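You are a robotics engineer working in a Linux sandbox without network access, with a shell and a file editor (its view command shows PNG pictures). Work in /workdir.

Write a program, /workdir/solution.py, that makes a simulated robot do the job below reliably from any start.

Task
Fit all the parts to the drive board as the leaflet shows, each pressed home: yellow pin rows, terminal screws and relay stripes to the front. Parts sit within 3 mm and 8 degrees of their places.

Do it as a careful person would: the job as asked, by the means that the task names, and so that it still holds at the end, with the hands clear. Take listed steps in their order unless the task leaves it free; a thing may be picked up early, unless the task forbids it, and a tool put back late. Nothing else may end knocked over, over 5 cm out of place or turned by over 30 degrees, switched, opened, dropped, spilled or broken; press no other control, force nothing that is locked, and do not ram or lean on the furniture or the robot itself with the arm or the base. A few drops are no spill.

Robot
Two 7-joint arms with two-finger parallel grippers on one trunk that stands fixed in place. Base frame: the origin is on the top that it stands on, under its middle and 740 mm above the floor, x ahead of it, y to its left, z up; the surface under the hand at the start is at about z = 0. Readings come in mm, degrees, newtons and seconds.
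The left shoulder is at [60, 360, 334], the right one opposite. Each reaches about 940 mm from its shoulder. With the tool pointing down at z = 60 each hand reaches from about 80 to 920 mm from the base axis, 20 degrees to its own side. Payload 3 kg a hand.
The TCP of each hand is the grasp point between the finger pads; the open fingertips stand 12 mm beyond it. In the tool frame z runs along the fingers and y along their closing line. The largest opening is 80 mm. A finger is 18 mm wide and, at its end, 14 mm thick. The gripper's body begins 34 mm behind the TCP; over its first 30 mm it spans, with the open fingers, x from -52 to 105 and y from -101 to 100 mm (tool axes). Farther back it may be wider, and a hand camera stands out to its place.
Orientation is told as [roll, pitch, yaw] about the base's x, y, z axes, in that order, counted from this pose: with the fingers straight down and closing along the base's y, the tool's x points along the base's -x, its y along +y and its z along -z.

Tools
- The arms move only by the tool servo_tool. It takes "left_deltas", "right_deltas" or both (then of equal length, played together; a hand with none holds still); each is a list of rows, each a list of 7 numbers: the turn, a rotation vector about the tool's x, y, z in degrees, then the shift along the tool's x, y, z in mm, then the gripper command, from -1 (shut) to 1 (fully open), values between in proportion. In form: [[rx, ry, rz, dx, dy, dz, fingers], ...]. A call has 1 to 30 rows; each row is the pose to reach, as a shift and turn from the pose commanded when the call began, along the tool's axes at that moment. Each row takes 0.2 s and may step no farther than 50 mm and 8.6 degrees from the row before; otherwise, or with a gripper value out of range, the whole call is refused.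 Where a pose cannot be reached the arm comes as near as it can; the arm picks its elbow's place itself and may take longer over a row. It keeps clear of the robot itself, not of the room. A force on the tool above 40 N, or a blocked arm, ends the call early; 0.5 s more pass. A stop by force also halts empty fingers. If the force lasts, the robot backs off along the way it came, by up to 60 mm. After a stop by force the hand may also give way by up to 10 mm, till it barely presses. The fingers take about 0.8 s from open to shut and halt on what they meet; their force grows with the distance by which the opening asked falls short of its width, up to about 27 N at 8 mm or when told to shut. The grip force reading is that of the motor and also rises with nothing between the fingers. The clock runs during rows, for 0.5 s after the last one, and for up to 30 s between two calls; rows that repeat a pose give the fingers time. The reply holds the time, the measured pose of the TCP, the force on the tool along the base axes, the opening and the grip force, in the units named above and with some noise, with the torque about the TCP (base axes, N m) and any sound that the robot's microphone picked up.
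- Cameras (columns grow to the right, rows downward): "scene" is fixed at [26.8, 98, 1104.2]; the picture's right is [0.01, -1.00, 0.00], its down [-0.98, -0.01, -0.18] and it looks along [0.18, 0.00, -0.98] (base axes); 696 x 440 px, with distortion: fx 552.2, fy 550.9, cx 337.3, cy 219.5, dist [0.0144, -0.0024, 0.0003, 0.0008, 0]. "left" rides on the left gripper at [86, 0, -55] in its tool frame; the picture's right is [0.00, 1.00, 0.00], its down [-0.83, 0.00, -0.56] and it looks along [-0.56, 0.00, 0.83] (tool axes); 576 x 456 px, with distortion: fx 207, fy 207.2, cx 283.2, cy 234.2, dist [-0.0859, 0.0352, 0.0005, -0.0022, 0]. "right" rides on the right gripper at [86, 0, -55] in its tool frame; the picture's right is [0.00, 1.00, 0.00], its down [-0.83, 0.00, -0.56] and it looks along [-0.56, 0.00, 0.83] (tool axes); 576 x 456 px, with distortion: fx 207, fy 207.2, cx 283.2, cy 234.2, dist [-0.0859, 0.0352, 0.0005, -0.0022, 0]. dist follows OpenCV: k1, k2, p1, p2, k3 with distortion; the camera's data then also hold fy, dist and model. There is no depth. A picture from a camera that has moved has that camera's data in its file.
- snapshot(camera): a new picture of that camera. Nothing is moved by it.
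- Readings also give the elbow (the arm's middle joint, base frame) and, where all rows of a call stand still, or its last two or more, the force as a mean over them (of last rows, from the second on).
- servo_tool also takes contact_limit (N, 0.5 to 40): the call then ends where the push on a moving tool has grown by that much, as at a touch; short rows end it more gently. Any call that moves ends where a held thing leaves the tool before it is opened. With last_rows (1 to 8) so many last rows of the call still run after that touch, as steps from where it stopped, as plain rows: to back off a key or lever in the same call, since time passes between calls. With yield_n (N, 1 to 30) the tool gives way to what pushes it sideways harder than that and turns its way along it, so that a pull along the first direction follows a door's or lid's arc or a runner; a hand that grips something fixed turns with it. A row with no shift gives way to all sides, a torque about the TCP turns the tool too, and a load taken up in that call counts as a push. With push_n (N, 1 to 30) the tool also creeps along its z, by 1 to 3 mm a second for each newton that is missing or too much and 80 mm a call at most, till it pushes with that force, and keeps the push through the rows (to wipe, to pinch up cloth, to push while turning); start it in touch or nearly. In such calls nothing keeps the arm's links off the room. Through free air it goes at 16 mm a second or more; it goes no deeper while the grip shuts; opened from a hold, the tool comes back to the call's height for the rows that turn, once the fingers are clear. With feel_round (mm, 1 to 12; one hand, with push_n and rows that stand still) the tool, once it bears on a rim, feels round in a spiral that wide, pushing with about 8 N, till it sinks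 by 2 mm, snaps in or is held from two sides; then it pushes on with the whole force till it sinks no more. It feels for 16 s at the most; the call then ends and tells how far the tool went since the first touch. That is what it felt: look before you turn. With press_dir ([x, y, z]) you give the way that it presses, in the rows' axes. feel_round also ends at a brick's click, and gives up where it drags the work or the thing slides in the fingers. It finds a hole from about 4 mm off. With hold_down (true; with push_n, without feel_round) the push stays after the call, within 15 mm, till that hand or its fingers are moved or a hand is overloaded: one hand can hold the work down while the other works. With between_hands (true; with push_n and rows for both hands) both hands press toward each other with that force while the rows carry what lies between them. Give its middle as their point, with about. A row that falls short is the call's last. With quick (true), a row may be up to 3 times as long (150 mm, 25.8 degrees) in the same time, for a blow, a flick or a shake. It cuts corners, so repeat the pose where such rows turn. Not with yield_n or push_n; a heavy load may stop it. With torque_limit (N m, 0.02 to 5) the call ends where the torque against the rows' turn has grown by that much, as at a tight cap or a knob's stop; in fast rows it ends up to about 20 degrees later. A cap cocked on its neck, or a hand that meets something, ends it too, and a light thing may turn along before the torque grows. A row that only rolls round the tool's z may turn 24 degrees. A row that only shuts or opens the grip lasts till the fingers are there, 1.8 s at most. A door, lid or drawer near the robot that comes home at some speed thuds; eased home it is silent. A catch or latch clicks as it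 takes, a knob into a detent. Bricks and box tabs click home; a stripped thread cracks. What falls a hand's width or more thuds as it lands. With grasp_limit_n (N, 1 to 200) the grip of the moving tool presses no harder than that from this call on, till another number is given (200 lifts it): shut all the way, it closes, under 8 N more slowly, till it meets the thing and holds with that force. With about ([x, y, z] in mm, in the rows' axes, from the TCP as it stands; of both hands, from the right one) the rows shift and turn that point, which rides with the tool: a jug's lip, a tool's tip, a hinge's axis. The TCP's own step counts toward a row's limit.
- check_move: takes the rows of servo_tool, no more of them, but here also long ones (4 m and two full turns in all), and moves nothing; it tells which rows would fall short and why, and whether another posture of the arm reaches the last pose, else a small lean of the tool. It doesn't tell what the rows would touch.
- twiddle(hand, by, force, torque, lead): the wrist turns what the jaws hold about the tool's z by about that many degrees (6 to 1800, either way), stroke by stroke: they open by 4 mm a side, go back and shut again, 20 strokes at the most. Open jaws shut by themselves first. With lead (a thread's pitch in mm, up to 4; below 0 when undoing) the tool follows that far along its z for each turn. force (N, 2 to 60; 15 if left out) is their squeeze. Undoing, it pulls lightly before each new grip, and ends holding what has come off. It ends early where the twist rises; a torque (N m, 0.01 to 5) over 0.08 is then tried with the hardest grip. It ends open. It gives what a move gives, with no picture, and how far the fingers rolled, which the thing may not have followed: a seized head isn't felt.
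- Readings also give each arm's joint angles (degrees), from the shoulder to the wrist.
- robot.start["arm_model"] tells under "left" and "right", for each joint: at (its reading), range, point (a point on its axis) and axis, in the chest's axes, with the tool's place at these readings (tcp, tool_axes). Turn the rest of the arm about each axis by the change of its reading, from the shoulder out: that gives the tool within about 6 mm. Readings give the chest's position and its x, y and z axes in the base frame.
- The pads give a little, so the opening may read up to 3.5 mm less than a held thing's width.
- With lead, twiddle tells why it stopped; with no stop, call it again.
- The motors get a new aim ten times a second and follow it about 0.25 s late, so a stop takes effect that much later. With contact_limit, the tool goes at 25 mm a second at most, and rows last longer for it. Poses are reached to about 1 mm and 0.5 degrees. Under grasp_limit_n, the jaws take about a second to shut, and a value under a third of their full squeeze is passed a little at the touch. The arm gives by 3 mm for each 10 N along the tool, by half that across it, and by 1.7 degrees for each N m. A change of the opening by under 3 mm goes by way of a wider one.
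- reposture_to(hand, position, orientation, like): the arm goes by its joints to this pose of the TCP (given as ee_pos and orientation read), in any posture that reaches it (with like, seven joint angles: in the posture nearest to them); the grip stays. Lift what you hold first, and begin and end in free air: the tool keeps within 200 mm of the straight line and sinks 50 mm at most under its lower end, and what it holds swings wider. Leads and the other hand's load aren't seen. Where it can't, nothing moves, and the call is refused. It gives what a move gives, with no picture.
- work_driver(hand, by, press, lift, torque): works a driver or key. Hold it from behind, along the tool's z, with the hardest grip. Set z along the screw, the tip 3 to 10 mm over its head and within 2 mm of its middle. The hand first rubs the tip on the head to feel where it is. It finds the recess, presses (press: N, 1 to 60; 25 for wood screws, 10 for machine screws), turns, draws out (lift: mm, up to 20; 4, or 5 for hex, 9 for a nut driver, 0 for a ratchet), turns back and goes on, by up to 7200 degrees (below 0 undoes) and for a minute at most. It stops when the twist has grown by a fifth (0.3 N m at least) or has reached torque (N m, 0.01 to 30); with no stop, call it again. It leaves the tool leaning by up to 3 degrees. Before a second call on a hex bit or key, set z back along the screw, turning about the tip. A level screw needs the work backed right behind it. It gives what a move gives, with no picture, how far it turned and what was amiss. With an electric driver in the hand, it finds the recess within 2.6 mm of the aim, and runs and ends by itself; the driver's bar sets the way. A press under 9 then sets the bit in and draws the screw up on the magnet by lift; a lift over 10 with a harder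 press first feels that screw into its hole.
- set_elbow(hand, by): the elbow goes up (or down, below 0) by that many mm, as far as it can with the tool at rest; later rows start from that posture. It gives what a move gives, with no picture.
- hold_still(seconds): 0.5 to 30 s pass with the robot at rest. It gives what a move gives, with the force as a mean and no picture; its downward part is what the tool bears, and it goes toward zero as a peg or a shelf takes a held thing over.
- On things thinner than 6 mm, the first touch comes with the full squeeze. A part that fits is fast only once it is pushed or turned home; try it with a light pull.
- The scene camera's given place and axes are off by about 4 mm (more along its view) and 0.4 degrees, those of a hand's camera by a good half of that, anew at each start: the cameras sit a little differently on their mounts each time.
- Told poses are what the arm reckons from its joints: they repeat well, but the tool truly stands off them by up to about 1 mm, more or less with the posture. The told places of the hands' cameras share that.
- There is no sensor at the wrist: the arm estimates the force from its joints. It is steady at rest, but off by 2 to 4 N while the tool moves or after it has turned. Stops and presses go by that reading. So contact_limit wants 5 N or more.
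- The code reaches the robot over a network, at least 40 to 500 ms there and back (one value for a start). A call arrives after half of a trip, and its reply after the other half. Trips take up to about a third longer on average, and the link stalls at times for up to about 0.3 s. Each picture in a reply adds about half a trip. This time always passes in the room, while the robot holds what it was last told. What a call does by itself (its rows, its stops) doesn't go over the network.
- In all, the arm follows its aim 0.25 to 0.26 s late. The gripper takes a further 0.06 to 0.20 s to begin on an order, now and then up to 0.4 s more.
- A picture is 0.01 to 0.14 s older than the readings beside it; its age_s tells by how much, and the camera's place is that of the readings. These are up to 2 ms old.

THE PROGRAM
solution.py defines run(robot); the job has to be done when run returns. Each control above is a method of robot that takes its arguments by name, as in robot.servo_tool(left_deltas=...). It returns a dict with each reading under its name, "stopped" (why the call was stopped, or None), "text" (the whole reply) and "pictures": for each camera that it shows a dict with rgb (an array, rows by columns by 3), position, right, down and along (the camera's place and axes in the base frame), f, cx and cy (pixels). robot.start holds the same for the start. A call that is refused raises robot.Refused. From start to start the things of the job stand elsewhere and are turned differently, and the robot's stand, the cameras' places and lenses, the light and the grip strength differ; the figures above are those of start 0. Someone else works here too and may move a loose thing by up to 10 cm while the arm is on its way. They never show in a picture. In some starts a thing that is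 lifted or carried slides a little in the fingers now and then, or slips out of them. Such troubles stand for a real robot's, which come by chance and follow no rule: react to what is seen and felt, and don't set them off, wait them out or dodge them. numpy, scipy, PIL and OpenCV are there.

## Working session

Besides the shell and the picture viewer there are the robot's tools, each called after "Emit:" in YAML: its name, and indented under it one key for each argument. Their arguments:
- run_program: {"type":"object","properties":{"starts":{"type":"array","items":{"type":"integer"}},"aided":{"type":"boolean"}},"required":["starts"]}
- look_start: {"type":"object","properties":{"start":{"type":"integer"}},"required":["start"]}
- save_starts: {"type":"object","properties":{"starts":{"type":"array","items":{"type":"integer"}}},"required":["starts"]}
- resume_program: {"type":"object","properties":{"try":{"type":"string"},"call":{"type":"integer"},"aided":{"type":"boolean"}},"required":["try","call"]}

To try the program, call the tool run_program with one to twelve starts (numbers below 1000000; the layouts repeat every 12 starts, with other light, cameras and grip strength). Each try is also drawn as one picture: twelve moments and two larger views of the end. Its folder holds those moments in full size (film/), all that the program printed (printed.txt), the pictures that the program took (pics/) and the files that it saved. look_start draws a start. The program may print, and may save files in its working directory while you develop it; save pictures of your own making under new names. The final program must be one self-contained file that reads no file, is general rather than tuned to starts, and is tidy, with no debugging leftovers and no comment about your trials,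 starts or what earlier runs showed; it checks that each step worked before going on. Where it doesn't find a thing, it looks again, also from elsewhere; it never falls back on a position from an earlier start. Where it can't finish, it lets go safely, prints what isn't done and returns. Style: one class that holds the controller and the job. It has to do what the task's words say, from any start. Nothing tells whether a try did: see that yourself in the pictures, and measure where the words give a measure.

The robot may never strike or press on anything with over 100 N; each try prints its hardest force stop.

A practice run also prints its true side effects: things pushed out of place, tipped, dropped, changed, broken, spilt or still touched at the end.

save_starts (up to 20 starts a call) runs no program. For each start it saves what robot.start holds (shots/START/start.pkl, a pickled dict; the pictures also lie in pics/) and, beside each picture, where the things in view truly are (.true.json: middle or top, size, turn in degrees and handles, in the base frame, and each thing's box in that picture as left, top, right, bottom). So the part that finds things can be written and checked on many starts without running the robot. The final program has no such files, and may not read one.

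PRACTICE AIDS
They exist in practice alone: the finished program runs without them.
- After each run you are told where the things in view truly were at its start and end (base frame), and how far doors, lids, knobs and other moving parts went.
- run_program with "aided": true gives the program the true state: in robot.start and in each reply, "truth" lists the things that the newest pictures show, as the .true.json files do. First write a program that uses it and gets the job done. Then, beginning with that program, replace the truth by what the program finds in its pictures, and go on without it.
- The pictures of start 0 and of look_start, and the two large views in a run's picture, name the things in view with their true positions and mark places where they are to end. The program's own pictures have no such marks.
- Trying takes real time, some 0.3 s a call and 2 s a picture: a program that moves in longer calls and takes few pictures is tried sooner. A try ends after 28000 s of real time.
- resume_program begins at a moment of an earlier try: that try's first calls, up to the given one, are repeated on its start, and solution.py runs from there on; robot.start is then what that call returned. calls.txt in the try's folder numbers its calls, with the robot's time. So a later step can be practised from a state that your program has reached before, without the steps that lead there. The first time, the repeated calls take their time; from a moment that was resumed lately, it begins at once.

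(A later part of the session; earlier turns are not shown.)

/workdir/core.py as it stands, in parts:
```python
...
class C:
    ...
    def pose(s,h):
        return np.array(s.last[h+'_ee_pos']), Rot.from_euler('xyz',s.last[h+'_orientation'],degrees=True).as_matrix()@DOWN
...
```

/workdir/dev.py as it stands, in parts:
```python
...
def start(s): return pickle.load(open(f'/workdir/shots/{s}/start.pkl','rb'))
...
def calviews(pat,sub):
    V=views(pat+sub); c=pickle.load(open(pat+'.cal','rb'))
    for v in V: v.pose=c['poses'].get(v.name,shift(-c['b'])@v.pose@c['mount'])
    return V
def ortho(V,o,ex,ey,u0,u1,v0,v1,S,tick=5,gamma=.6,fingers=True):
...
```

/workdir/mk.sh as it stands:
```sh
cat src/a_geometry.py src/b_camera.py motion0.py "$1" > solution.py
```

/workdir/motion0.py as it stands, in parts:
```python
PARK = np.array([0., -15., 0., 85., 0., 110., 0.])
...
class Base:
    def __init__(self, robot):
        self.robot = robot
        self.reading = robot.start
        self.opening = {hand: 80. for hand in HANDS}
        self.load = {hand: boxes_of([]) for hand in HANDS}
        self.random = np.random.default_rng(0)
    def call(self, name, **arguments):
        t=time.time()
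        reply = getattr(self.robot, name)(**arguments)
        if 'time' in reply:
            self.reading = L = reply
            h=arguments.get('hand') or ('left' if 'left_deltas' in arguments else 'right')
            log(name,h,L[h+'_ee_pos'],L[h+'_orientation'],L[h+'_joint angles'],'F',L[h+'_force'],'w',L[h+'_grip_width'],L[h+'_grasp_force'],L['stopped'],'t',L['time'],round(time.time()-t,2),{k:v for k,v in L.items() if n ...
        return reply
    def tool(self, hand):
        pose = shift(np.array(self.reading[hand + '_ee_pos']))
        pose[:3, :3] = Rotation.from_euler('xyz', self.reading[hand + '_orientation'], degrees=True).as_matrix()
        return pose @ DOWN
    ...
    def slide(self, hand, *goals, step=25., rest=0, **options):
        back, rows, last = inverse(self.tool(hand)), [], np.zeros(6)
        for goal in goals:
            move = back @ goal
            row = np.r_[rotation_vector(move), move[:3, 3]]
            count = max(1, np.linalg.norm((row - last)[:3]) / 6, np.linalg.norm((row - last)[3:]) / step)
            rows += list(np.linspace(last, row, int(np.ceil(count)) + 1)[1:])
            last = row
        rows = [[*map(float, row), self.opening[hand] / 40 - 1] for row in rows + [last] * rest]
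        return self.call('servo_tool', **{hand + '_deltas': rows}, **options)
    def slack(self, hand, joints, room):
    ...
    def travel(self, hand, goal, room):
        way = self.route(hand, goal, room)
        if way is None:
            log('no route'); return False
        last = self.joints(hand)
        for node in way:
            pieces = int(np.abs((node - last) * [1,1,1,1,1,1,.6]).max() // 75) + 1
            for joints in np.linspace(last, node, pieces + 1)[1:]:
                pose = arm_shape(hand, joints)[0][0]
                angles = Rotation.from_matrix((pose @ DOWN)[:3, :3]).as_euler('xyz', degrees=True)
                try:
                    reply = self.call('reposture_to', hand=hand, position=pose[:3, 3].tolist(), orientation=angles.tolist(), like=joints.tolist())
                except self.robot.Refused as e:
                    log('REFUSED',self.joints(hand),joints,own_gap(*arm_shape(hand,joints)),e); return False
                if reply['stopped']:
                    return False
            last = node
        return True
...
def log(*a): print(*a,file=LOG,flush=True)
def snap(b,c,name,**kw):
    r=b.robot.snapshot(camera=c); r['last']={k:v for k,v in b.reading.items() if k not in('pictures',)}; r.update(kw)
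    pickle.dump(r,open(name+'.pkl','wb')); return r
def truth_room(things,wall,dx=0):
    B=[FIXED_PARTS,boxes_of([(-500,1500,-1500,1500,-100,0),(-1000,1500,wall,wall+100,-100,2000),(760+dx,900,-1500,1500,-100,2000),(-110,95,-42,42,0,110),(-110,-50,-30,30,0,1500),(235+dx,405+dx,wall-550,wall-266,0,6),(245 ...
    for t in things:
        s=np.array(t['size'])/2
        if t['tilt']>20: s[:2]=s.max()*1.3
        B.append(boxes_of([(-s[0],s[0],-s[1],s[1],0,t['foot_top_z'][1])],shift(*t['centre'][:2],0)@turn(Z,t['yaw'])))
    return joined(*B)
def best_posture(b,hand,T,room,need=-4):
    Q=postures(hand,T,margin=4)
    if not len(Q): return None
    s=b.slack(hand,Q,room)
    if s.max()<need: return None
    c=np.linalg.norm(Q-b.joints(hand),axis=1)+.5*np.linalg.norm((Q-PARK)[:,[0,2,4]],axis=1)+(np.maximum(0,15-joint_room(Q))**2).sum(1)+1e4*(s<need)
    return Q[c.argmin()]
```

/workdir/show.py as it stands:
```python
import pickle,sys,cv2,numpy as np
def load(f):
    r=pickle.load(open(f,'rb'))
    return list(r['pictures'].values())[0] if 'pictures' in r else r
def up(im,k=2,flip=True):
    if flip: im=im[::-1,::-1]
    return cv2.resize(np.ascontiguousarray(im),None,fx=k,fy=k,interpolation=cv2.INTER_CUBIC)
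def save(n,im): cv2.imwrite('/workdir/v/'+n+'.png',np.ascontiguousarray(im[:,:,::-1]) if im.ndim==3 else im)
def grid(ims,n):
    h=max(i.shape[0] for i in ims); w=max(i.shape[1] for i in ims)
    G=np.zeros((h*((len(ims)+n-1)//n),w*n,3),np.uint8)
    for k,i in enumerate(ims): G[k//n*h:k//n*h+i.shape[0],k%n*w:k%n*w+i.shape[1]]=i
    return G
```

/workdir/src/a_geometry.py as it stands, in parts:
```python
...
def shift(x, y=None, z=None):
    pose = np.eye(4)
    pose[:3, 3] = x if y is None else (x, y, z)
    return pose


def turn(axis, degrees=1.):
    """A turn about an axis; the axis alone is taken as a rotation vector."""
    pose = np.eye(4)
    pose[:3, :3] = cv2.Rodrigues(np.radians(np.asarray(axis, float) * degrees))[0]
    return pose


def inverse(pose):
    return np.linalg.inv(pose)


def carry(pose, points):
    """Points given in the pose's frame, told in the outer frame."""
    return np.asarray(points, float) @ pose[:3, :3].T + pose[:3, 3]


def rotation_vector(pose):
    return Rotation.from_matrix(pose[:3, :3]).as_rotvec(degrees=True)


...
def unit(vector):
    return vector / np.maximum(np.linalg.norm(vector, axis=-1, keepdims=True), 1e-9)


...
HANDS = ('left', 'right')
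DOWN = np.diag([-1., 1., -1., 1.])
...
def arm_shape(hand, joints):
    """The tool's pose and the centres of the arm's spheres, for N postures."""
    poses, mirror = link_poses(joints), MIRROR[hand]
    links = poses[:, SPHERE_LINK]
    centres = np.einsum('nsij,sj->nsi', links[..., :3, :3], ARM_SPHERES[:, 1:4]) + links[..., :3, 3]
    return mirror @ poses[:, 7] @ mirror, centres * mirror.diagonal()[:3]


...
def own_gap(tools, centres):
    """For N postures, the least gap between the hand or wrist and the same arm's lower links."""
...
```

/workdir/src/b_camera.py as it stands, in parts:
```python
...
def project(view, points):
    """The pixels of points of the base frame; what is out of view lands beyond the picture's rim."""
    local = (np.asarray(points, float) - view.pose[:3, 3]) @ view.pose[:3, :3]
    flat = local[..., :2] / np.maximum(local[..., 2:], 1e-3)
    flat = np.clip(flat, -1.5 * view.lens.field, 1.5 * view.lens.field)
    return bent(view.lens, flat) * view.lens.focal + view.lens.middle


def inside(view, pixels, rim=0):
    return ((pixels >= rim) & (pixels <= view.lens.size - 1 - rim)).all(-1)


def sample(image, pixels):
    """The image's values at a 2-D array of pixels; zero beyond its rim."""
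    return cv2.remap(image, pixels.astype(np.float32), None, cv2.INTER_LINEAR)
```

View /workdir/v/a.png

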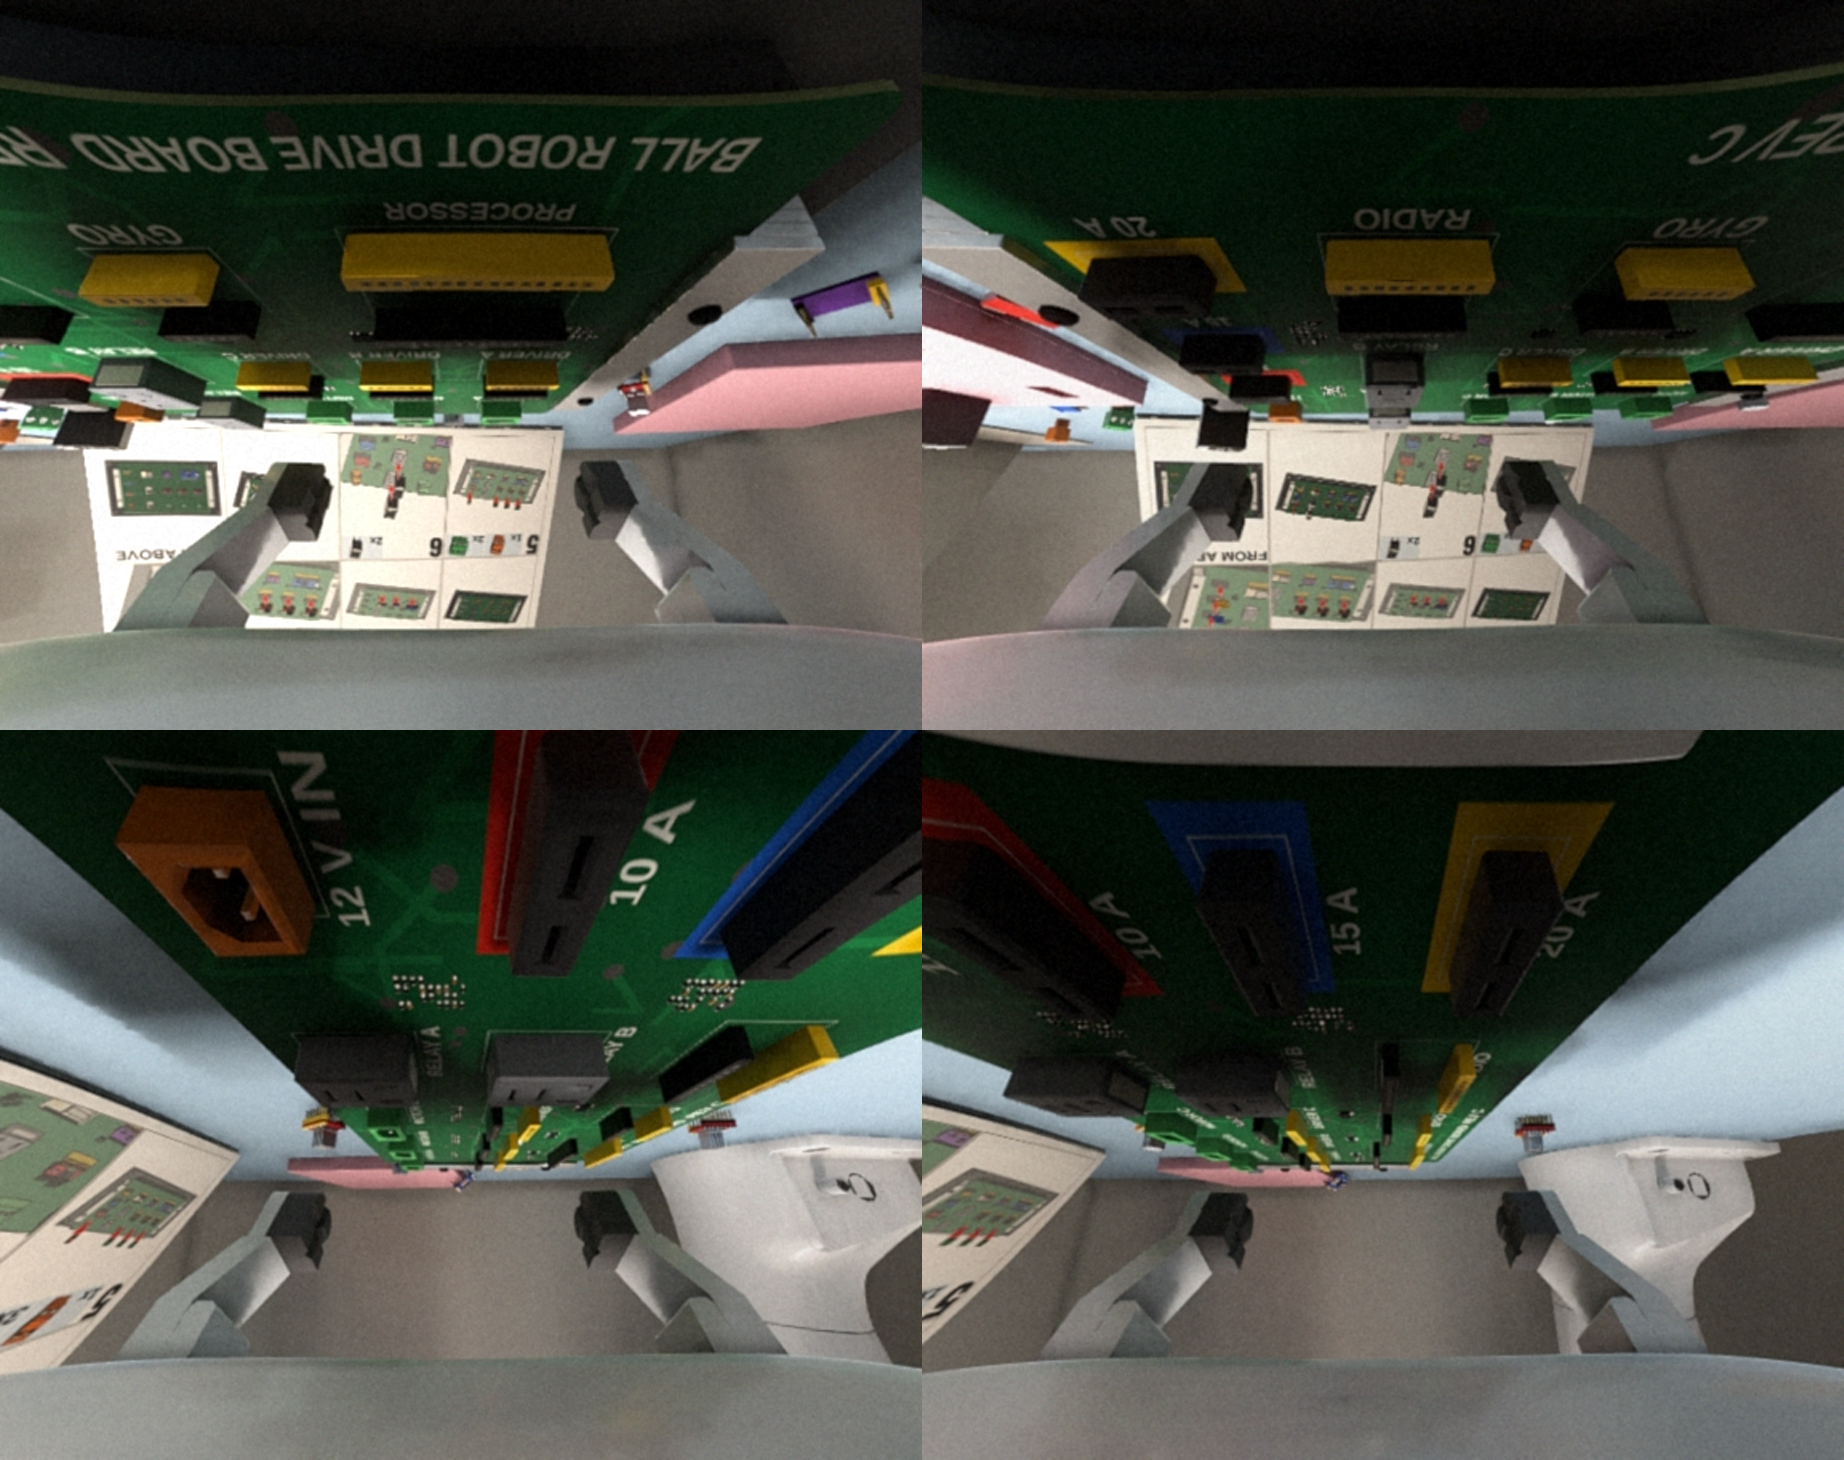

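```bash
cd /workdir && cat > t2.py <<'E'
from dev import *
V=calviews('runs/008_start3/right','_br*')+calviews('runs/008_start3/right','_cal*')
B=shift(320,140,21.6)@turn(Z,-90)
print(pickle.load(open('runs/008_start3/right.cal','rb'))['z'])
ims=[]
for n,x,y,hx,hy in [('drv',-44,1.65,12,3),('proc',-66,-53.4,22,3),('12V',90,54,8,7),('mot',-44,54,10,7),('rel',42,8,9,12),('fuse',90,-46,12,5)]:
    sc=[]
    for z in np.arange(4,15,.25):
        u,v=np.meshgrid(np.arange(-hx,hx,.25)+x,np.arange(-hy,hy,.25)+y); P=carry(B,np.dstack([u,v,0*u+z])); G=[]
        for w in V:
            px=project(w,P)
            if inside(w,px,2).all() and px[...,1].max()<285 and np.linalg.norm(w.pose[:3,3]-P[0,0])<125:
                g=sample(w.rgb,px).astype(np.float32); g=g-cv2.GaussianBlur(g,None,4); g=cv2.GaussianBlur(g,None,1); G.append(unit(g.ravel()))
        sc.append(np.linalg.norm(np.mean(G,0)))
    z=np.arange(4,15,.25)[np.argmax(sc)]; print(n,z,max(sc),len(G))
    ims.append(ortho(V,carry(B,(x,y,z)),-Y,X,-23,23,-16,16,.085,gamma=.5))
save('a',grid(ims,3))
E
python3 t2.py
```

```text
21.112500762857426
drv 8.0 0.8979801 6
proc 8.0 0.93798006 2
12V 7.75 0.87658244 4
mot 7.75 0.82990134 5
rel 10.0 0.7205324 7
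fuse 8.0 0.65223897 3
```

View /workdir/v/a.png

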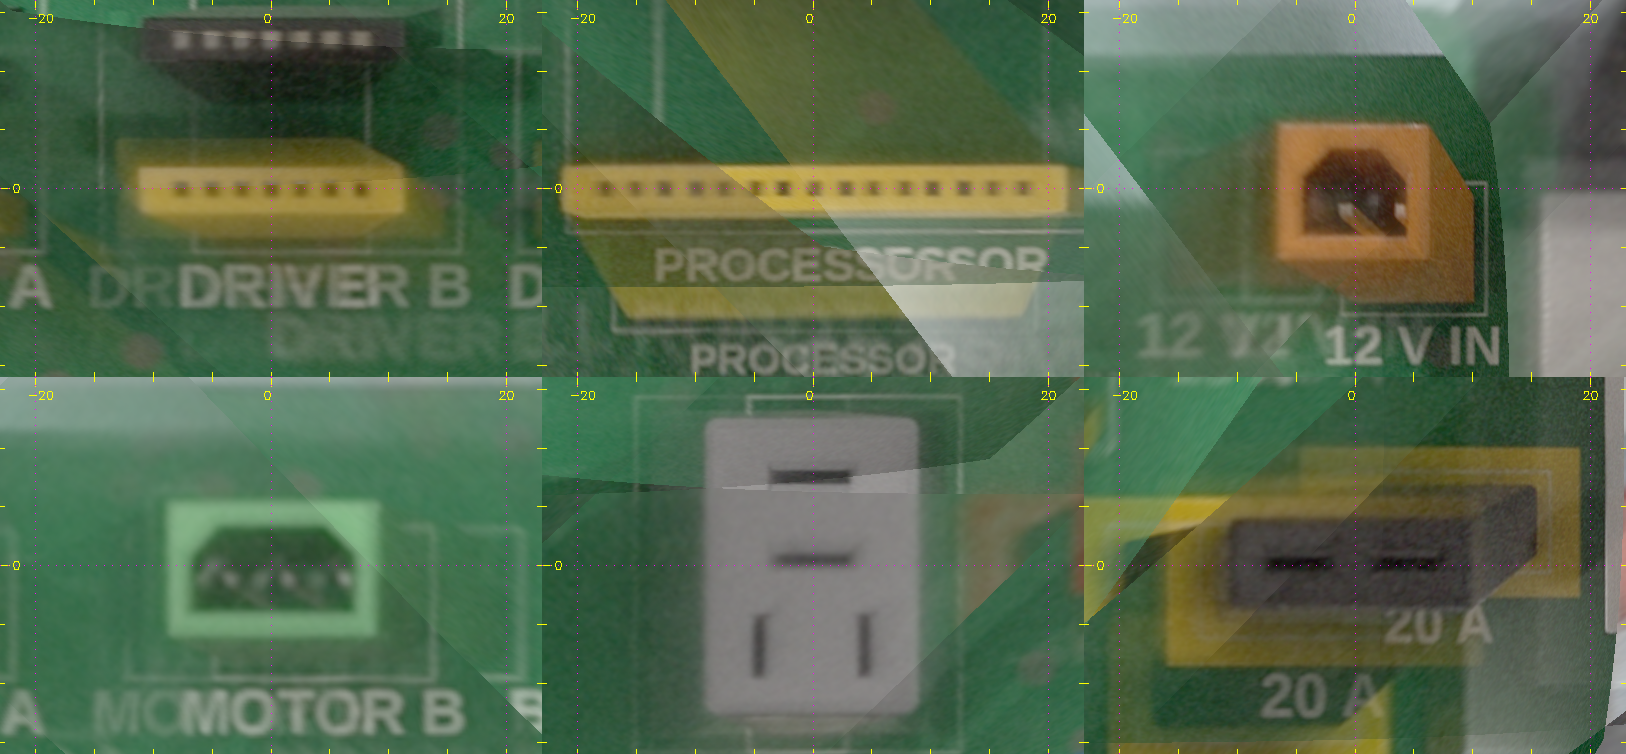

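```bash
cd /workdir
cat > e4.py <<'E'
def run(robot):
    b=Base(robot)
    things=[dict(t) for t in robot.start['truth']]
    things+=[dict(name='pad',centre=[320,402,7],size=[160,164,14],yaw=-90,tilt=0,foot_top_z=[0,14])]
    room=truth_room(things,550)
    for h in HANDS: b.travel(h,PARK,room)
    B=shift(320,140,21.3)@turn(Z,-90)
    def near(x,y): return min(things,key=lambda t:np.hypot(t['centre'][0]-x,t['centre'][1]-y))
    if abs(near(455,416)['centre'][0]-455)<2: jobs=[('left',near(455,416),-84,8,8.5,19,15.2,0),('left',near(431,295),-66,-42,8.5,18,25,0)]
    else: jobs=[('right',near(221,-270),-4,54,8.2,22,12,0),('right',near(382,-132),42,8,10.5,28,16,90)]
    for n,(h,t,x,y,top,zg,w,a) in enumerate(jobs):
        P=shift(*t['centre'][:2],t['foot_top_z'][0])@turn(Z,t['yaw']); G=B@shift(x,y,top)
        best=None
        for aa in (a,a+180):
            g=shift(0,0,zg)@turn(Z,aa)@DOWN
            q=best_posture(b,h,shift(0,0,45)@P@g,room); q2=best_posture(b,h,shift(0,0,35)@G@g,room)
            if q is not None and q2 is not None:
                c=abs(q[6]+45)+abs(q2[6]+45)
                if best is None or c<best[0]: best=c,g,q,q2
        _,g,q,q2=best
        b.travel(h,q,room); b.opening[h]=w+10
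        b.slide(h,shift(0,0,25)@P@g,rest=4); b.slide(h,P@g,step=10); snap(b,h,f'j{n}_open')
        b.opening[h]=0; b.slide(h,P@g,rest=5); snap(b,h,f'j{n}_shut')
        b.slide(h,shift(0,0,80)@P@g); snap(b,h,f'j{n}_up')
        b.travel(h,q2,room); b.slide(h,shift(0,0,2)@G@g,step=10); r=snap(b,h,f'j{n}_over'); log([u for u in r['truth'] if u['name']==t['name']])
        for dy in (-2,-1,2,1,0):
            row=[]
            for dx in (-3,-2,-1,3,2,1,0):
                T=G@shift(dx,dy,0)@g; now=b.tool(h); now[2,3]=T[2,3]+2
                r=b.slide(h,now,now,shift(0,0,2)@T,shift(0,0,2)@T,shift(0,0,-3)@T,step=2,rest=3)
                row.append((dx,round(b.tool(h)[2,3]-T[2,3],1),r[h+'_force'][2]))
            log('ROW',dy,' '.join('%d:%.1f/%.1f'%e for e in sorted(row)))
        snap(b,h,f'j{n}_probe')
        r=b.slide(h,b.tool(h),rest=10,push_n=25,feel_round=3); log('TEXT',r['text'])
        r=snap(b,h,f'j{n}_in'); log('TRUTH',(G@g)[:3,3],[u for u in r['truth'] if u['name']==t['name']])
        b.opening[h]=w+8; b.slide(h,b.tool(h),rest=3); b.slide(h,shift(0,0,50)@b.tool(h))
        r=snap(b,h,f'j{n}_out'); log('TRUTH',[u for u in r['truth'] if u['name']==t['name']])
E
sh mk.sh e4.py
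```

```text
(no output)
```

Emit:
run_program:
  starts: [1,2]
  aided: true

```text
start 1: the program crashed; ended at 157 s after 58 calls; force stops 0; side effects: none; picture: runs/009_start1/film.png
truly, at the start (base frame, mm): blue processor module middle [431.0, 295.0, 7.0], turned -100.0 degrees; purple gyro module middle [352.0, 391.0, 19.0], turned 164.0 degrees; white radio module middle [416.0, 85.0, 9.0], turned -12.0 degrees; red driver module middle [455.0, 416.0, 11.0], turned 18.0 degrees; green terminal plug middle [138.0, 27.0, 10.0], turned -34.0 degrees; red driver module middle [398.0, 517.0, 11.0], turned -117.0 degrees; green terminal plug middle [397.0, -133.0, 10.0], turned 74.0 degrees; red driver module middle [454.0, 485.0, 11.0], turned 167.0 degrees; green terminal plug middle [281.0, -264.0, 10.0], turned -93.0 degrees; orange terminal plug middle [264.0, -222.0, 10.0], turned 16.0 degrees; black relay middle [390.0, 7.0, 24.0], turned -13.0 degrees; black relay middle [323.0, -108.0, 23.0], turned 86.0 degrees; red blade fuse middle [141.0, 94.0, 2.0], turned 47.0 degrees; blue blade fuse middle [408.0, -96.0, 2.0], turned 79.0 degrees; yellow blade fuse middle [434.0, 183.0, 2.0], turned -115.0 degrees; leaflet middle [587.0, 79.0, 133.0], turned -95.0 degrees
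truly, at the end (base frame, mm): blue processor module middle [431.0, 295.0, 7.0], turned -100.0 degrees; white radio module middle [416.0, 85.0, 9.0], turned -12.0 degrees; red driver module middle [327.0, 224.0, 33.0], turned -90.0 degrees; green terminal plug middle [138.0, 27.0, 10.0], turned -34.0 degrees; green terminal plug middle [397.0, -133.0, 10.0], turned 74.0 degrees; red driver module middle [454.0, 485.0, 11.0], turned 167.0 degrees; green terminal plug middle [281.0, -264.0, 10.0], turned -93.0 degrees; orange terminal plug middle [264.0, -222.0, 10.0], turned 16.0 degrees; black relay middle [390.0, 7.0, 24.0], turned -13.0 degrees; black relay middle [323.0, -108.0, 23.0], turned 86.0 degrees; red blade fuse middle [141.0, 94.0, 2.0], turned 47.0 degrees; blue blade fuse middle [408.0, -96.0, 2.0], turned 79.0 degrees; yellow blade fuse middle [434.0, 183.0, 2.0], turned -115.0 degrees; module pad middle [283.0, 387.0, 7.0], turned -95.0 degrees; leaflet middle [587.0, 79.0, 133.0], turned -95.0 degrees; slotted pad middle [267.0, -104.0, 8.0], turned -94.0 degrees
Traceback (most recent call last):
  File "solution.py", line 425, in run
    _,g,q,q2=best
    ^^^^^^^^
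TypeError: cannot unpack non-iterable NoneType object

start 2: the program ran to its end; ended at 273 s after 110 calls; force stops 2, the hardest at 40 N; side effects: none; picture: runs/009_start2/film.png
truly, at the start (base frame, mm): blue processor module middle [398.0, 294.0, 10.0], turned -22.0 degrees; purple gyro module middle [246.0, 453.0, 19.0], turned 159.0 degrees; white radio module middle [193.0, 300.0, 6.0], turned 138.0 degrees; red driver module middle [440.0, 379.0, 8.0], turned 133.0 degrees; green terminal plug middle [478.0, -123.0, 10.0], turned 10.0 degrees; red driver module middle [421.0, 474.0, 11.0], turned -36.0 degrees; green terminal plug middle [221.0, -270.0, 10.0], turned -49.0 degrees; red driver module middle [336.0, 522.0, 11.0], turned 9.0 degrees; green terminal plug middle [83.0, -65.0, 10.0], turned 7.0 degrees; orange terminal plug middle [449.0, 62.0, 10.0], turned -92.0 degrees; black relay middle [398.0, -25.0, 12.0], turned 1.0 degrees; black relay middle [382.0, -132.0, 23.0], turned 89.0 degrees; red blade fuse middle [461.0, 21.0, 2.0], turned -50.0 degrees; blue blade fuse middle [412.0, 191.0, 6.0], turned 10.0 degrees; yellow blade fuse middle [287.0, -14.0, 2.0], turned 40.0 degrees; module pad middle [320.0, 402.0, 7.0], turned -90.0 degrees
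truly, at the end (base frame, mm): blue processor module middle [398.0, 294.0, 10.0], turned -22.0 degrees; purple gyro module middle [246.0, 453.0, 19.0], turned 159.0 degrees; white radio module middle [193.0, 300.0, 6.0], turned 138.0 degrees; red driver module middle [440.0, 379.0, 8.0], turned 133.0 degrees; green terminal plug middle [478.0, -123.0, 10.0], turned 10.0 degrees; red driver module middle [421.0, 474.0, 11.0], turned -36.0 degrees; green terminal plug middle [221.0, -270.0, 10.0], turned -49.0 degrees; red driver module middle [336.0, 522.0, 11.0], turned 9.0 degrees; green terminal plug middle [83.0, -65.0, 10.0], turned 7.0 degrees; orange terminal plug middle [449.0, 62.0, 10.0], turned -92.0 degrees; black relay middle [398.0, -25.0, 12.0], turned 1.0 degrees; black relay middle [383.0, -108.0, 33.0], turned 108.0 degrees; red blade fuse middle [461.0, 21.0, 2.0], turned -50.0 degrees; blue blade fuse middle [412.0, 191.0, 6.0], turned 10.0 degrees; yellow blade fuse middle [287.0, -14.0, 2.0], turned 40.0 degrees; slotted pad middle [326.0, -130.0, 8.0], turned -91.0 degrees
```

```bash
cd /workdir && grep -A12 -E "^(TEXT)" runs/009_start1/log.txt | cut -c1-400 | head -20; grep -E "^(ROW|TRUTH|REF|no r)" runs/009_start1/log.txt | cut -c1-500; grep servo runs/009_start1/log.txt | sed -E 's/\[[^]]*\] F/F/' | sed -n '1,12p;38,46p'| cut -c1-330; echo; head -16 runs/009_start2/log.txt | cut -c1-300;  grep -E "^(ROW|REF|no r)" runs/009_start2/log.txt | cut -c1-300
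```

```text
TEXT time: 153.1
left_ee_pos: [326.3, 224.2, 44.5]
left_orientation: [6.1, -1.1, -90.8]
left_force: [-3.3, -0.1, 2.0]
left_mean force: [-3.35, 0.12, 11.08]
left_ft_torque: [0.07, -0.35, 0.36]
left_grip_width: 8.5
left_grasp_force: 20.1
left_joint angles: [-60.3, -36.0, 114.8, 163.5, 99.5, 27.9, -129.7]
left_elbow: [19.0, 137.1, 569.0]
right_ee_pos: [478.5, -360.0, 662.2]
right_orientation: [-0.1, -0.1, 0.0]
right_force: [-0.6, 1.7, 0.0]
ROW -2 -3:-0.3/11.8 -2:-5.6/1.3 -1:-1.4/7.2 0:-2.7/10.8 1:-2.9/11.6 2:-0.2/12.1 3:-4.7/1.1
ROW -1 -3:-2.3/11.0 -2:-3.3/11.9 -1:-2.5/13.1 0:-3.2/15.1 1:-2.7/14.2 2:-2.9/14.4 3:-2.9/14.3
ROW 2 -3:-2.9/17.8 -2:-3.0/20.3 -1:-2.8/18.6 0:-3.8/18.2 1:-3.8/19.5 2:-3.2/20.2 3:-3.1/23.3
ROW 1 -3:-3.5/15.2 -2:-3.5/14.8 -1:-3.2/11.7 0:-3.0/10.9 1:-3.0/11.3 2:-3.0/11.2 3:-3.1/11.0
ROW 0 -3:-3.0/10.2 -2:-2.7/14.4 -1:-1.9/18.0 0:-3.1/15.5 1:-3.4/19.8 2:-3.0/20.3 3:-2.2/20.4
TRUTH [328.  224.   48.8] [{'name': 'red driver module', 'centre': [327.0, 224.0, 33.0], 'size': [21.0, 15.0, 22.0], 'yaw': -90.0, 'tilt': 6, 'foot_top_z': [21.0, 45.0]}, {'name': 'red driver module', 'centre': [398.0, 517.0, 11.0], 'size': [21.0, 15.0, 22.0], 'yaw': -117.0, 'tilt': 0, 'foot_top_z': [0.0, 22.0]}, {'name': 'red driver module', 'centre': [454.0, 485.0, 11.0], 'size': [21.0, 15.0, 22.0], 'yaw': 167.0, 'tilt': 0, 'foot_top_z': [0.0, 22.0]}]
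TRUTH [{'name': 'red driver module', 'centre': [327.0, 224.0, 33.0], 'size': [21.0, 15.0, 22.0], 'yaw': -90.0, 'tilt': 5, 'foot_top_z': [21.0, 45.0]}, {'name': 'red driver module', 'centre': [398.0, 517.0, 11.0], 'size': [21.0, 15.0, 22.0], 'yaw': -117.0, 'tilt': 0, 'foot_top_z': [0.0, 22.0]}, {'name': 'red driver module', 'centre': [454.0, 485.0, 11.0], 'size': [21.0, 15.0, 22.0], 'yaw': 167.0, 'tilt': 0, 'foot_top_z': [0.0, 22.0]}]
servo_tool left [455.5, 416.3, 43.3] [0.2, 0.3, 18.3] F [-0.5, 1.1, -0.5] w 25.0 0.1 None t 13.5 0.56 {'head pan, tilt': [4.7, 66.1]} 
servo_tool left [455.1, 416.4, 19.4] [0.1, -0.1, 17.8] F [0.6, -0.6, 1.1] w 25.0 0.1 None t 14.8 0.75 {'head pan, tilt': [4.7, 66.1]} 
servo_tool left [455.0, 416.4, 19.5] [0.1, -0.1, 17.8] F [0.7, -0.5, 1.1] w 14.7 20.1 None t 16.9 0.99 {'head pan, tilt': [4.7, 66.1]} 
servo_tool left [454.6, 415.2, 98.7] [-0.2, 0.3, 18.3] F [-1.2, 1.8, 0.4] w 14.7 20.3 None t 18.7 1.02 {'head pan, tilt': [4.7, 66.1]} 
servo_tool left [328.3, 224.2, 51.0] [-0.1, -0.2, -89.9] F [-3.8, -2.5, 0.7] w 14.7 20.7 None t 26.9 1.13 {'head pan, tilt': [4.7, 66.1]} 
servo_tool left [326.5, 227.2, 48.5] [0.5, 0.4, -89.9] F [-1.5, -3.2, 11.8] w 14.7 20.2 None t 30.3 1.74 {'head pan, tilt': [4.7, 66.1]} 
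servo_tool left [325.2, 225.8, 43.2] [-0.1, -0.2, -90.4] F [-2.8, 0.3, 1.3] w 14.7 20.1 None t 33.1 1.52 {'head pan, tilt': [4.7, 66.1]} 
servo_tool left [327.5, 224.7, 47.4] [0.1, 0.3, -89.9] F [-0.8, -1.9, 7.2] w 14.7 20.1 None t 36.4 2.09 {'head pan, tilt': [4.7, 66.1]} 
servo_tool left [324.2, 221.2, 44.1] [-0.3, -0.3, -89.8] F [-4.3, -1.2, 1.1] w 14.7 19.7 None t 39.5 1.68 {'head pan, tilt': [4.7, 66.1]} 
servo_tool left [327.1, 221.8, 48.6] [-0.1, -0.1, -90.1] F [-5.8, -0.1, 12.1] w 14.7 19.9 None t 42.8 2.15 {'head pan, tilt': [4.7, 66.1]} 
servo_tool left [327.5, 223.9, 45.9] [0.2, 0.2, -90.1] F [-0.1, 1.5, 11.6] w 14.7 19.8 None t 45.7 1.84 {'head pan, tilt': [4.7, 66.1]} 
servo_tool left [327.3, 224.0, 46.1] [0.5, 0.2, -90.1] F [2.8, 0.8, 10.8] w 14.7 19.8 None t 48.8 2.46 {'head pan, tilt': [4.7, 66.1]} 
servo_tool left [328.5, 224.4, 45.8] [0.1, 0.2, -90.0] F [-18.5, -2.6, 20.3] w 8.5 20.0 None t 132.2 2.14 {'head pan, tilt': [4.7, 66.1]} 
servo_tool left [328.5, 224.0, 45.4] [0.1, 0.2, -89.9] F [-18.2, -0.1, 19.8] w 8.5 20.6 None t 135.3 2.39 {'head pan, tilt': [4.7, 66.1]} 
servo_tool left [328.4, 224.0, 45.7] [0.3, -0.2, -89.9] F [-13.6, 0.6, 15.5] w 8.5 19.3 None t 138.4 2.11 {'head pan, tilt': [4.7, 66.1]} 
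servo_tool left [326.3, 224.2, 44.5] [6.1, -1.1, -90.8] F [-3.3, -0.1, 2.0] w 8.5 20.1 stopped in row 11 (left hand): it sank and bears again, or is held from two sides; the commanded pose is now the measured one t 153.1 11.55 {'the left tool went since the first touch': [-2.1, 0.3, -1.5], 'head pan, tilt': [4.7, 66.1]} 
servo_tool left [326.3, 224.2, 44.5] [6.1, -1.1, -90.8] F [-3.1, 0.2, 0.4] w 23.4 0.0 None t 155.2 0.93 {'head pan, tilt': [4.7, 66.1]} 
servo_tool left [326.3, 224.1, 94.3] [6.0, -1.1, -90.8] F [-3.7, -0.4, -0.1] w 23.4 0.1 None t 156.5 0.47 {'head pan, tilt': [4.7, 66.1]} 

reposture_to left [478.5, 360.0, 662.5] [0.0, -0.1, 0.0] [-2.7, -15.1, 2.0, 85.1, 0.6, 109.9, -0.6] F [-1.1, 0.6, -0.7] w 80.0 0.0 None t 2.5 0.83  ('dq', array([-2.7, -0.1,  2. ,  0.1,  0.6, -0.1, -0.6]))
reposture_to right [478.7, -360.2, 662.4] [-0.1, 0.1, 0.1] [0.2, -14.9, -0.1, 84.9, -0.1, 110.1, -0.1] F [1.1, 3.4, 0.5] w 80.0 0.1 None t 4.5 0.66  ('dq', array([ 0.2,  0.1, -0.1, -0.1, -0.1,  0.1, -0.1]))
reposture_to right [556.3, 34.1, 522.3] [58.4, -14.9, 15.6] [11.3, 0.5, 14.8, 104.2, 62.7, 66.0, -20.8] F [4.1, 1.6, -3.5] w 80.0 0.1 None t 7.1 0.79  ('dq', array([ 6.5,  0.1, -6.5, -0.3, -0.2,  0.4,  0.2]))
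reposture_to right [445.4, 132.7, 246.1] [61.6, 15.7, -21.8] [10.2, 15.4, 41.8, 124.2, 125.7, 21.4, -41.6] F [2.1, -0.1, 0.6] w 80.0 0.0 None t 9.4 1.07  ('dq', array([ 0.8, -0.2, -1. ,  0.1, -0.3,  0.4,  0.3]))
REFUSED [ 10.2  15.4  41.8 124.2 125.7  21.4 -41.6] [ -0.48   7.91  41.93 164.99 149.75 -10.51 -60.  ] [14.07] it found no way there; nothing moved
servo_tool right [234.2, -244.5, 60.2] [3.3, 1.7, -48.0] [11.9, 2.9, 44.1, 174.0, 104.9, -1.2, -1.0] F [0.7, 0.8, 3.8] w 21.6 0.0 None t 14.4 1.8  
servo_tool right [234.2, -244.4, 60.0] [3.3, 1.7, -47.9] [11.9, 3.0, 44.0, 173.9, 104.8, -1.3, -1.1] F [0.8, 0.7, 4.1] w 21.6 0.1 None t 15.2 0.59  
servo_tool right [234.2, -244.5, 60.1] [3.3, 1.7, -47.9] [11.9, 2.9, 44.0, 173.9, 104.8, -1.3, -1.1] F [0.3, 0.7, 4.8] w 0.0 20.5 None t 16.7 0.5  
servo_tool right [234.2, -244.5, 60.1] [3.3, 1.7, -47.9] [11.9, 2.9, 44.0, 173.9, 104.8, -1.3, -1.1] F [-0.1, -0.1, 4.3] w 0.0 19.9 None t 17.7 0.36  
reposture_to right [289.2, 42.4, 82.5] [6.4, -22.3, 115.0] [16.6, 19.4, 40.1, 145.2, 35.9, 17.5, -95.8] F [2.9, 5.4, -4.7] w 0.0 20.6 None t 20.9 1.09  ('dq', array([-2.1,  0.6,  1.8,  0.2, -1.4, -0.6,  0.8]))
reposture_to right [374.3, 143.4, 86.6] [-0.2, -0.1, -89.7] [24.6, 35.0, 33.5, 115.9, -30.7, 38.1, -192.1] F [1.8, 4.9, -1.4] w 0.0 20.0 None t 23.9 1.32  ('dq', array([-0.9,  0.3,  0.9, -0.2, -0.5,  0.5, -0.1]))
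servo_tool right [373.4, 145.1, 53.4] [0.3, -0.2, -90.3] [27.2, 38.9, 30.5, 114.8, -34.1, 35.2, -189.0] F [1.2, 4.5, -1.5] w 0.0 21.1 None t 25.3 0.57  
[{'name': 'green terminal plug', 'centre': [478.0, -123.0, 10.0], 'size': [15.0, 12.0, 20.0], 'yaw': 10.0, 'tilt': 0, 'foot_top_z': [0.0, 20.0]}, {'name': 'green terminal plug', 'centre': [221.0, -270.0, 10.0], 'size': [15.0, 12.0, 20.0], 'yaw': -49.0, 'tilt': 0, 'foot_top_z': [0.0, 20.0]}, {'name':
servo_tool right [372.3, 146.4, 49.0] [-0.2, 0.4, -89.8] [27.0, 39.7, 30.6, 114.7, -34.3, 34.5, -189.5] F [0.6, 4.2, -0.3] w 0.0 20.8 None t 28.3 0.86  
servo_tool right [372.1, 146.6, 48.3] [-0.2, -0.1, -90.3] [27.2, 39.8, 30.5, 114.3, -34.2, 35.1, -189.0] F [0.7, 6.1, -2.0] w 0.0 20.3 None t 31.3 1.14  
servo_tool right [371.9, 144.6, 48.2] [0.1, -0.1, -89.9] [27.2, 39.6, 30.4, 114.8, -34.7, 34.8, -188.9] F [4.5, 2.1, -1.9] w 0.0 20.4 None t 34.4 0.92  
REFUSED [ 10.2  15.4  41.8 124.2 125.7  21.4 -41.6] [ -0.48   7.91  41.93 164.99 149.75 -10.51 -60.  ] [14.07] it found no way there; nothing moved
ROW -2 -3:-2.5/-0.3 -2:-3.2/-2.0 -1:-3.3/-1.9 0:-3.4/-1.8 1:-2.9/-1.9 2:-2.7/-2.7 3:-3.1/-1.6
ROW -1 -3:-2.5/-1.4 -2:-3.4/-0.8 -1:-3.0/-2.3 0:-3.7/-1.0 1:-2.9/-3.0 2:-2.9/-1.8 3:-3.0/-0.9
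ROW 2 -3:-2.3/-0.7 -2:-3.1/0.1 -1:-3.4/-1.6 0:-2.9/0.4 1:-3.3/-1.2 2:-2.3/-0.6 3:-3.0/-2.1
ROW 1 -3:-2.8/-3.1 -2:-3.1/-1.0 -1:-3.0/-3.3 0:-2.8/-1.4 1:-3.0/-1.6 2:-2.7/-1.9 3:-3.7/-1.7
ROW 0 -3:-3.2/-1.7 -2:-2.7/-0.7 -1:-3.0/-1.2 0:-3.5/-3.8 1:-2.8/-2.1 2:-2.9/-2.6 3:-3.1/-1.9
ROW -2 -3:-3.1/-2.2 -2:-2.6/-3.9 -1:-2.7/-3.7 0:-3.7/-3.0 1:-2.4/-3.2 2:-3.5/-2.5 3:-3.3/-2.0
ROW -1 -3:-3.1/-1.9 -2:-2.6/-3.2 -1:-3.0/-4.5 0:-3.6/-2.0 1:-3.2/-2.1 2:-3.0/-3.6 3:-2.5/-3.6
ROW 2 -3:-2.7/-1.7 -2:-3.2/-1.7 -1:-2.4/-1.8 0:-3.6/-2.4 1:-3.1/-2.7 2:-3.1/-2.1 3:-2.9/-2.2
ROW 1 -3:-2.5/-2.6 -2:-2.6/-3.5 -1:-3.4/-3.0 0:-3.3/-3.3 1:-2.4/-2.0 2:-3.5/-3.5 3:-2.9/-2.6
ROW 0 -3:-3.2/-2.7 -2:-2.9/-1.7 -1:-3.1/-3.6 0:-2.8/-3.4 1:-2.9/-1.7 2:-3.0/-0.6 3:-2.8/-2.7
```

```bash
cd /workdir && python3 - <<'E'
s=open('motion0.py').read()
s=s.replace("        self.random = np.random.default_rng(0)\n","        self.random = np.random.default_rng(0)\n        self.aim={h:self.tool(h) for h in HANDS}\n")
s=s.replace("back, rows, last = inverse(self.tool(hand)), [], np.zeros(6)","back, rows, last = inverse(self.aim[hand]), [], np.zeros(6)")
s=s.replace("        return self.call('servo_tool', **{hand + '_deltas': rows}, **options)","""        r=self.call('servo_tool', **{hand + '_deltas': rows}, **options)
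        self.aim[hand]=self.tool(hand) if r['stopped'] or 'push_n' in options else goals[-1]
        return r""")
s=s.replace("                if reply['stopped']:\n","                self.aim[hand]=self.tool(hand)\n                if reply['stopped']:\n")
s=s.replace("+1e4*(s<need)","+1e4*(s<need)+10*np.maximum(0,35-own_gap(*arm_shape(hand,Q)))")
open('motion0.py','w').write(s)
E
cat > e4.py <<'E'
def run(robot):
    b=Base(robot)
    things=[dict(t) for t in robot.start['truth']]
    things+=[dict(name='pad',centre=[320,402,7],size=[160,164,14],yaw=-90,tilt=0,foot_top_z=[0,14])]
    room=truth_room(things,550)
    for h in HANDS: b.travel(h,PARK,room)
    B=shift(320,140,21.3)@turn(Z,-90)
    def near(x,y): return min(things,key=lambda t:np.hypot(t['centre'][0]-x,t['centre'][1]-y))
    def has(x,y): return abs(near(x,y)['centre'][0]-x)+abs(near(x,y)['centre'][1]-y)<3
    if has(455,416): jobs=[('left',near(455,416),-84,8,8.5,18.5,15.2,0)]
    elif has(449,62): jobs=[('right',near(478,-123),-4,54,8.2,22,12,0)]
    else: jobs=[('right',near(426,-244),42,8,10.5,28,16,90)]
    for n,(h,t,x,y,top,zg,w,a) in enumerate(jobs):
        P=shift(*t['centre'][:2],t['foot_top_z'][0])@turn(Z,t['yaw']); G=B@shift(x,y,top)
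        best=None
        for aa in (a,a+180):
            g=shift(0,0,zg)@turn(Z,aa)@DOWN
            q=best_posture(b,h,shift(0,0,65)@P@g,room); q2=best_posture(b,h,shift(0,0,55)@G@g,room)
            if q is not None and q2 is not None:
                c=abs(q[6]+45)+abs(q2[6]+45)
                if best is None or c<best[0]: best=c,g,q,q2
        _,g,q,q2=best
        assert b.travel(h,q,room); b.opening[h]=w+10
        T0=b.aim[h]
        for k in range(14):
            d=b.random.normal(size=3)*(8,2,.3)[k//5]; T0=shift(d)@T0; b.slide(h,T0,rest=k%2*3); E=b.tool(h)@inverse(T0); log('ERR',d,b.tool(h)[:3,3]-T0[:3,3],rotation_vector(E))
        b.slide(h,shift(0,0,35)@P@g,rest=4); b.slide(h,P@g,step=10); snap(b,h,f'j{n}_open')
        b.opening[h]=0; b.slide(h,P@g,rest=5); snap(b,h,f'j{n}_shut')
        b.slide(h,shift(0,0,80)@P@g); snap(b,h,f'j{n}_up')
        assert b.travel(h,q2,room); b.slide(h,shift(0,0,2)@G@g,step=10); r=snap(b,h,f'j{n}_over'); log([u for u in r['truth'] if u['name']==t['name']])
        for dy in (-2,2,-1,1,0):
            row=[]
            for dx in (-3,-2,3,2,-1,1,0):
                T=G@shift(dx,dy,0)@g; now=b.aim[h].copy(); now[2,3]=T[2,3]+3
                r=b.slide(h,now,now,now,shift(0,0,3)@T,shift(0,0,3)@T,shift(0,0,-3)@T,step=2,rest=3)
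                e=(inverse(G)@b.tool(h)@inverse(g))[:3,3]
                row.append((dx,*e,r[h+'_force'][2]))
            log('ROW',dy,' '.join('%d:(%.1f %.1f %.1f)%.0f'%e for e in sorted(row)),r[h+'_grip_width'])
        snap(b,h,f'j{n}_probe')
        for k in range(12):
            r=b.slide(h,shift(0,0,-1)@b.aim[h],rest=1); log('PUSH',(inverse(G)@b.tool(h)@inverse(g))[:3,3],r[h+'_force'],r[h+'_grip_width'],[l for l in r['text'].split('\n') if 'sound' in l or 'click' in l])
            if r[h+'_force'][2]>30: break
        r=snap(b,h,f'j{n}_in'); log('TRUTH',(G@g)[:3,3],[u for u in r['truth'] if u['name']==t['name'] and u['centre'][2]>25])
        b.aim[h]=b.aim[h]; b.slide(h,b.tool(h)); b.opening[h]=w+8; b.slide(h,b.aim[h],rest=3); b.slide(h,shift(0,0,50)@b.tool(h))
        r=snap(b,h,f'j{n}_out'); log('TRUTH',[u for u in r['truth'] if u['name']==t['name'] and u['centre'][2]>25])
E
sh mk.sh e4.py
```

```text
(no output)
```

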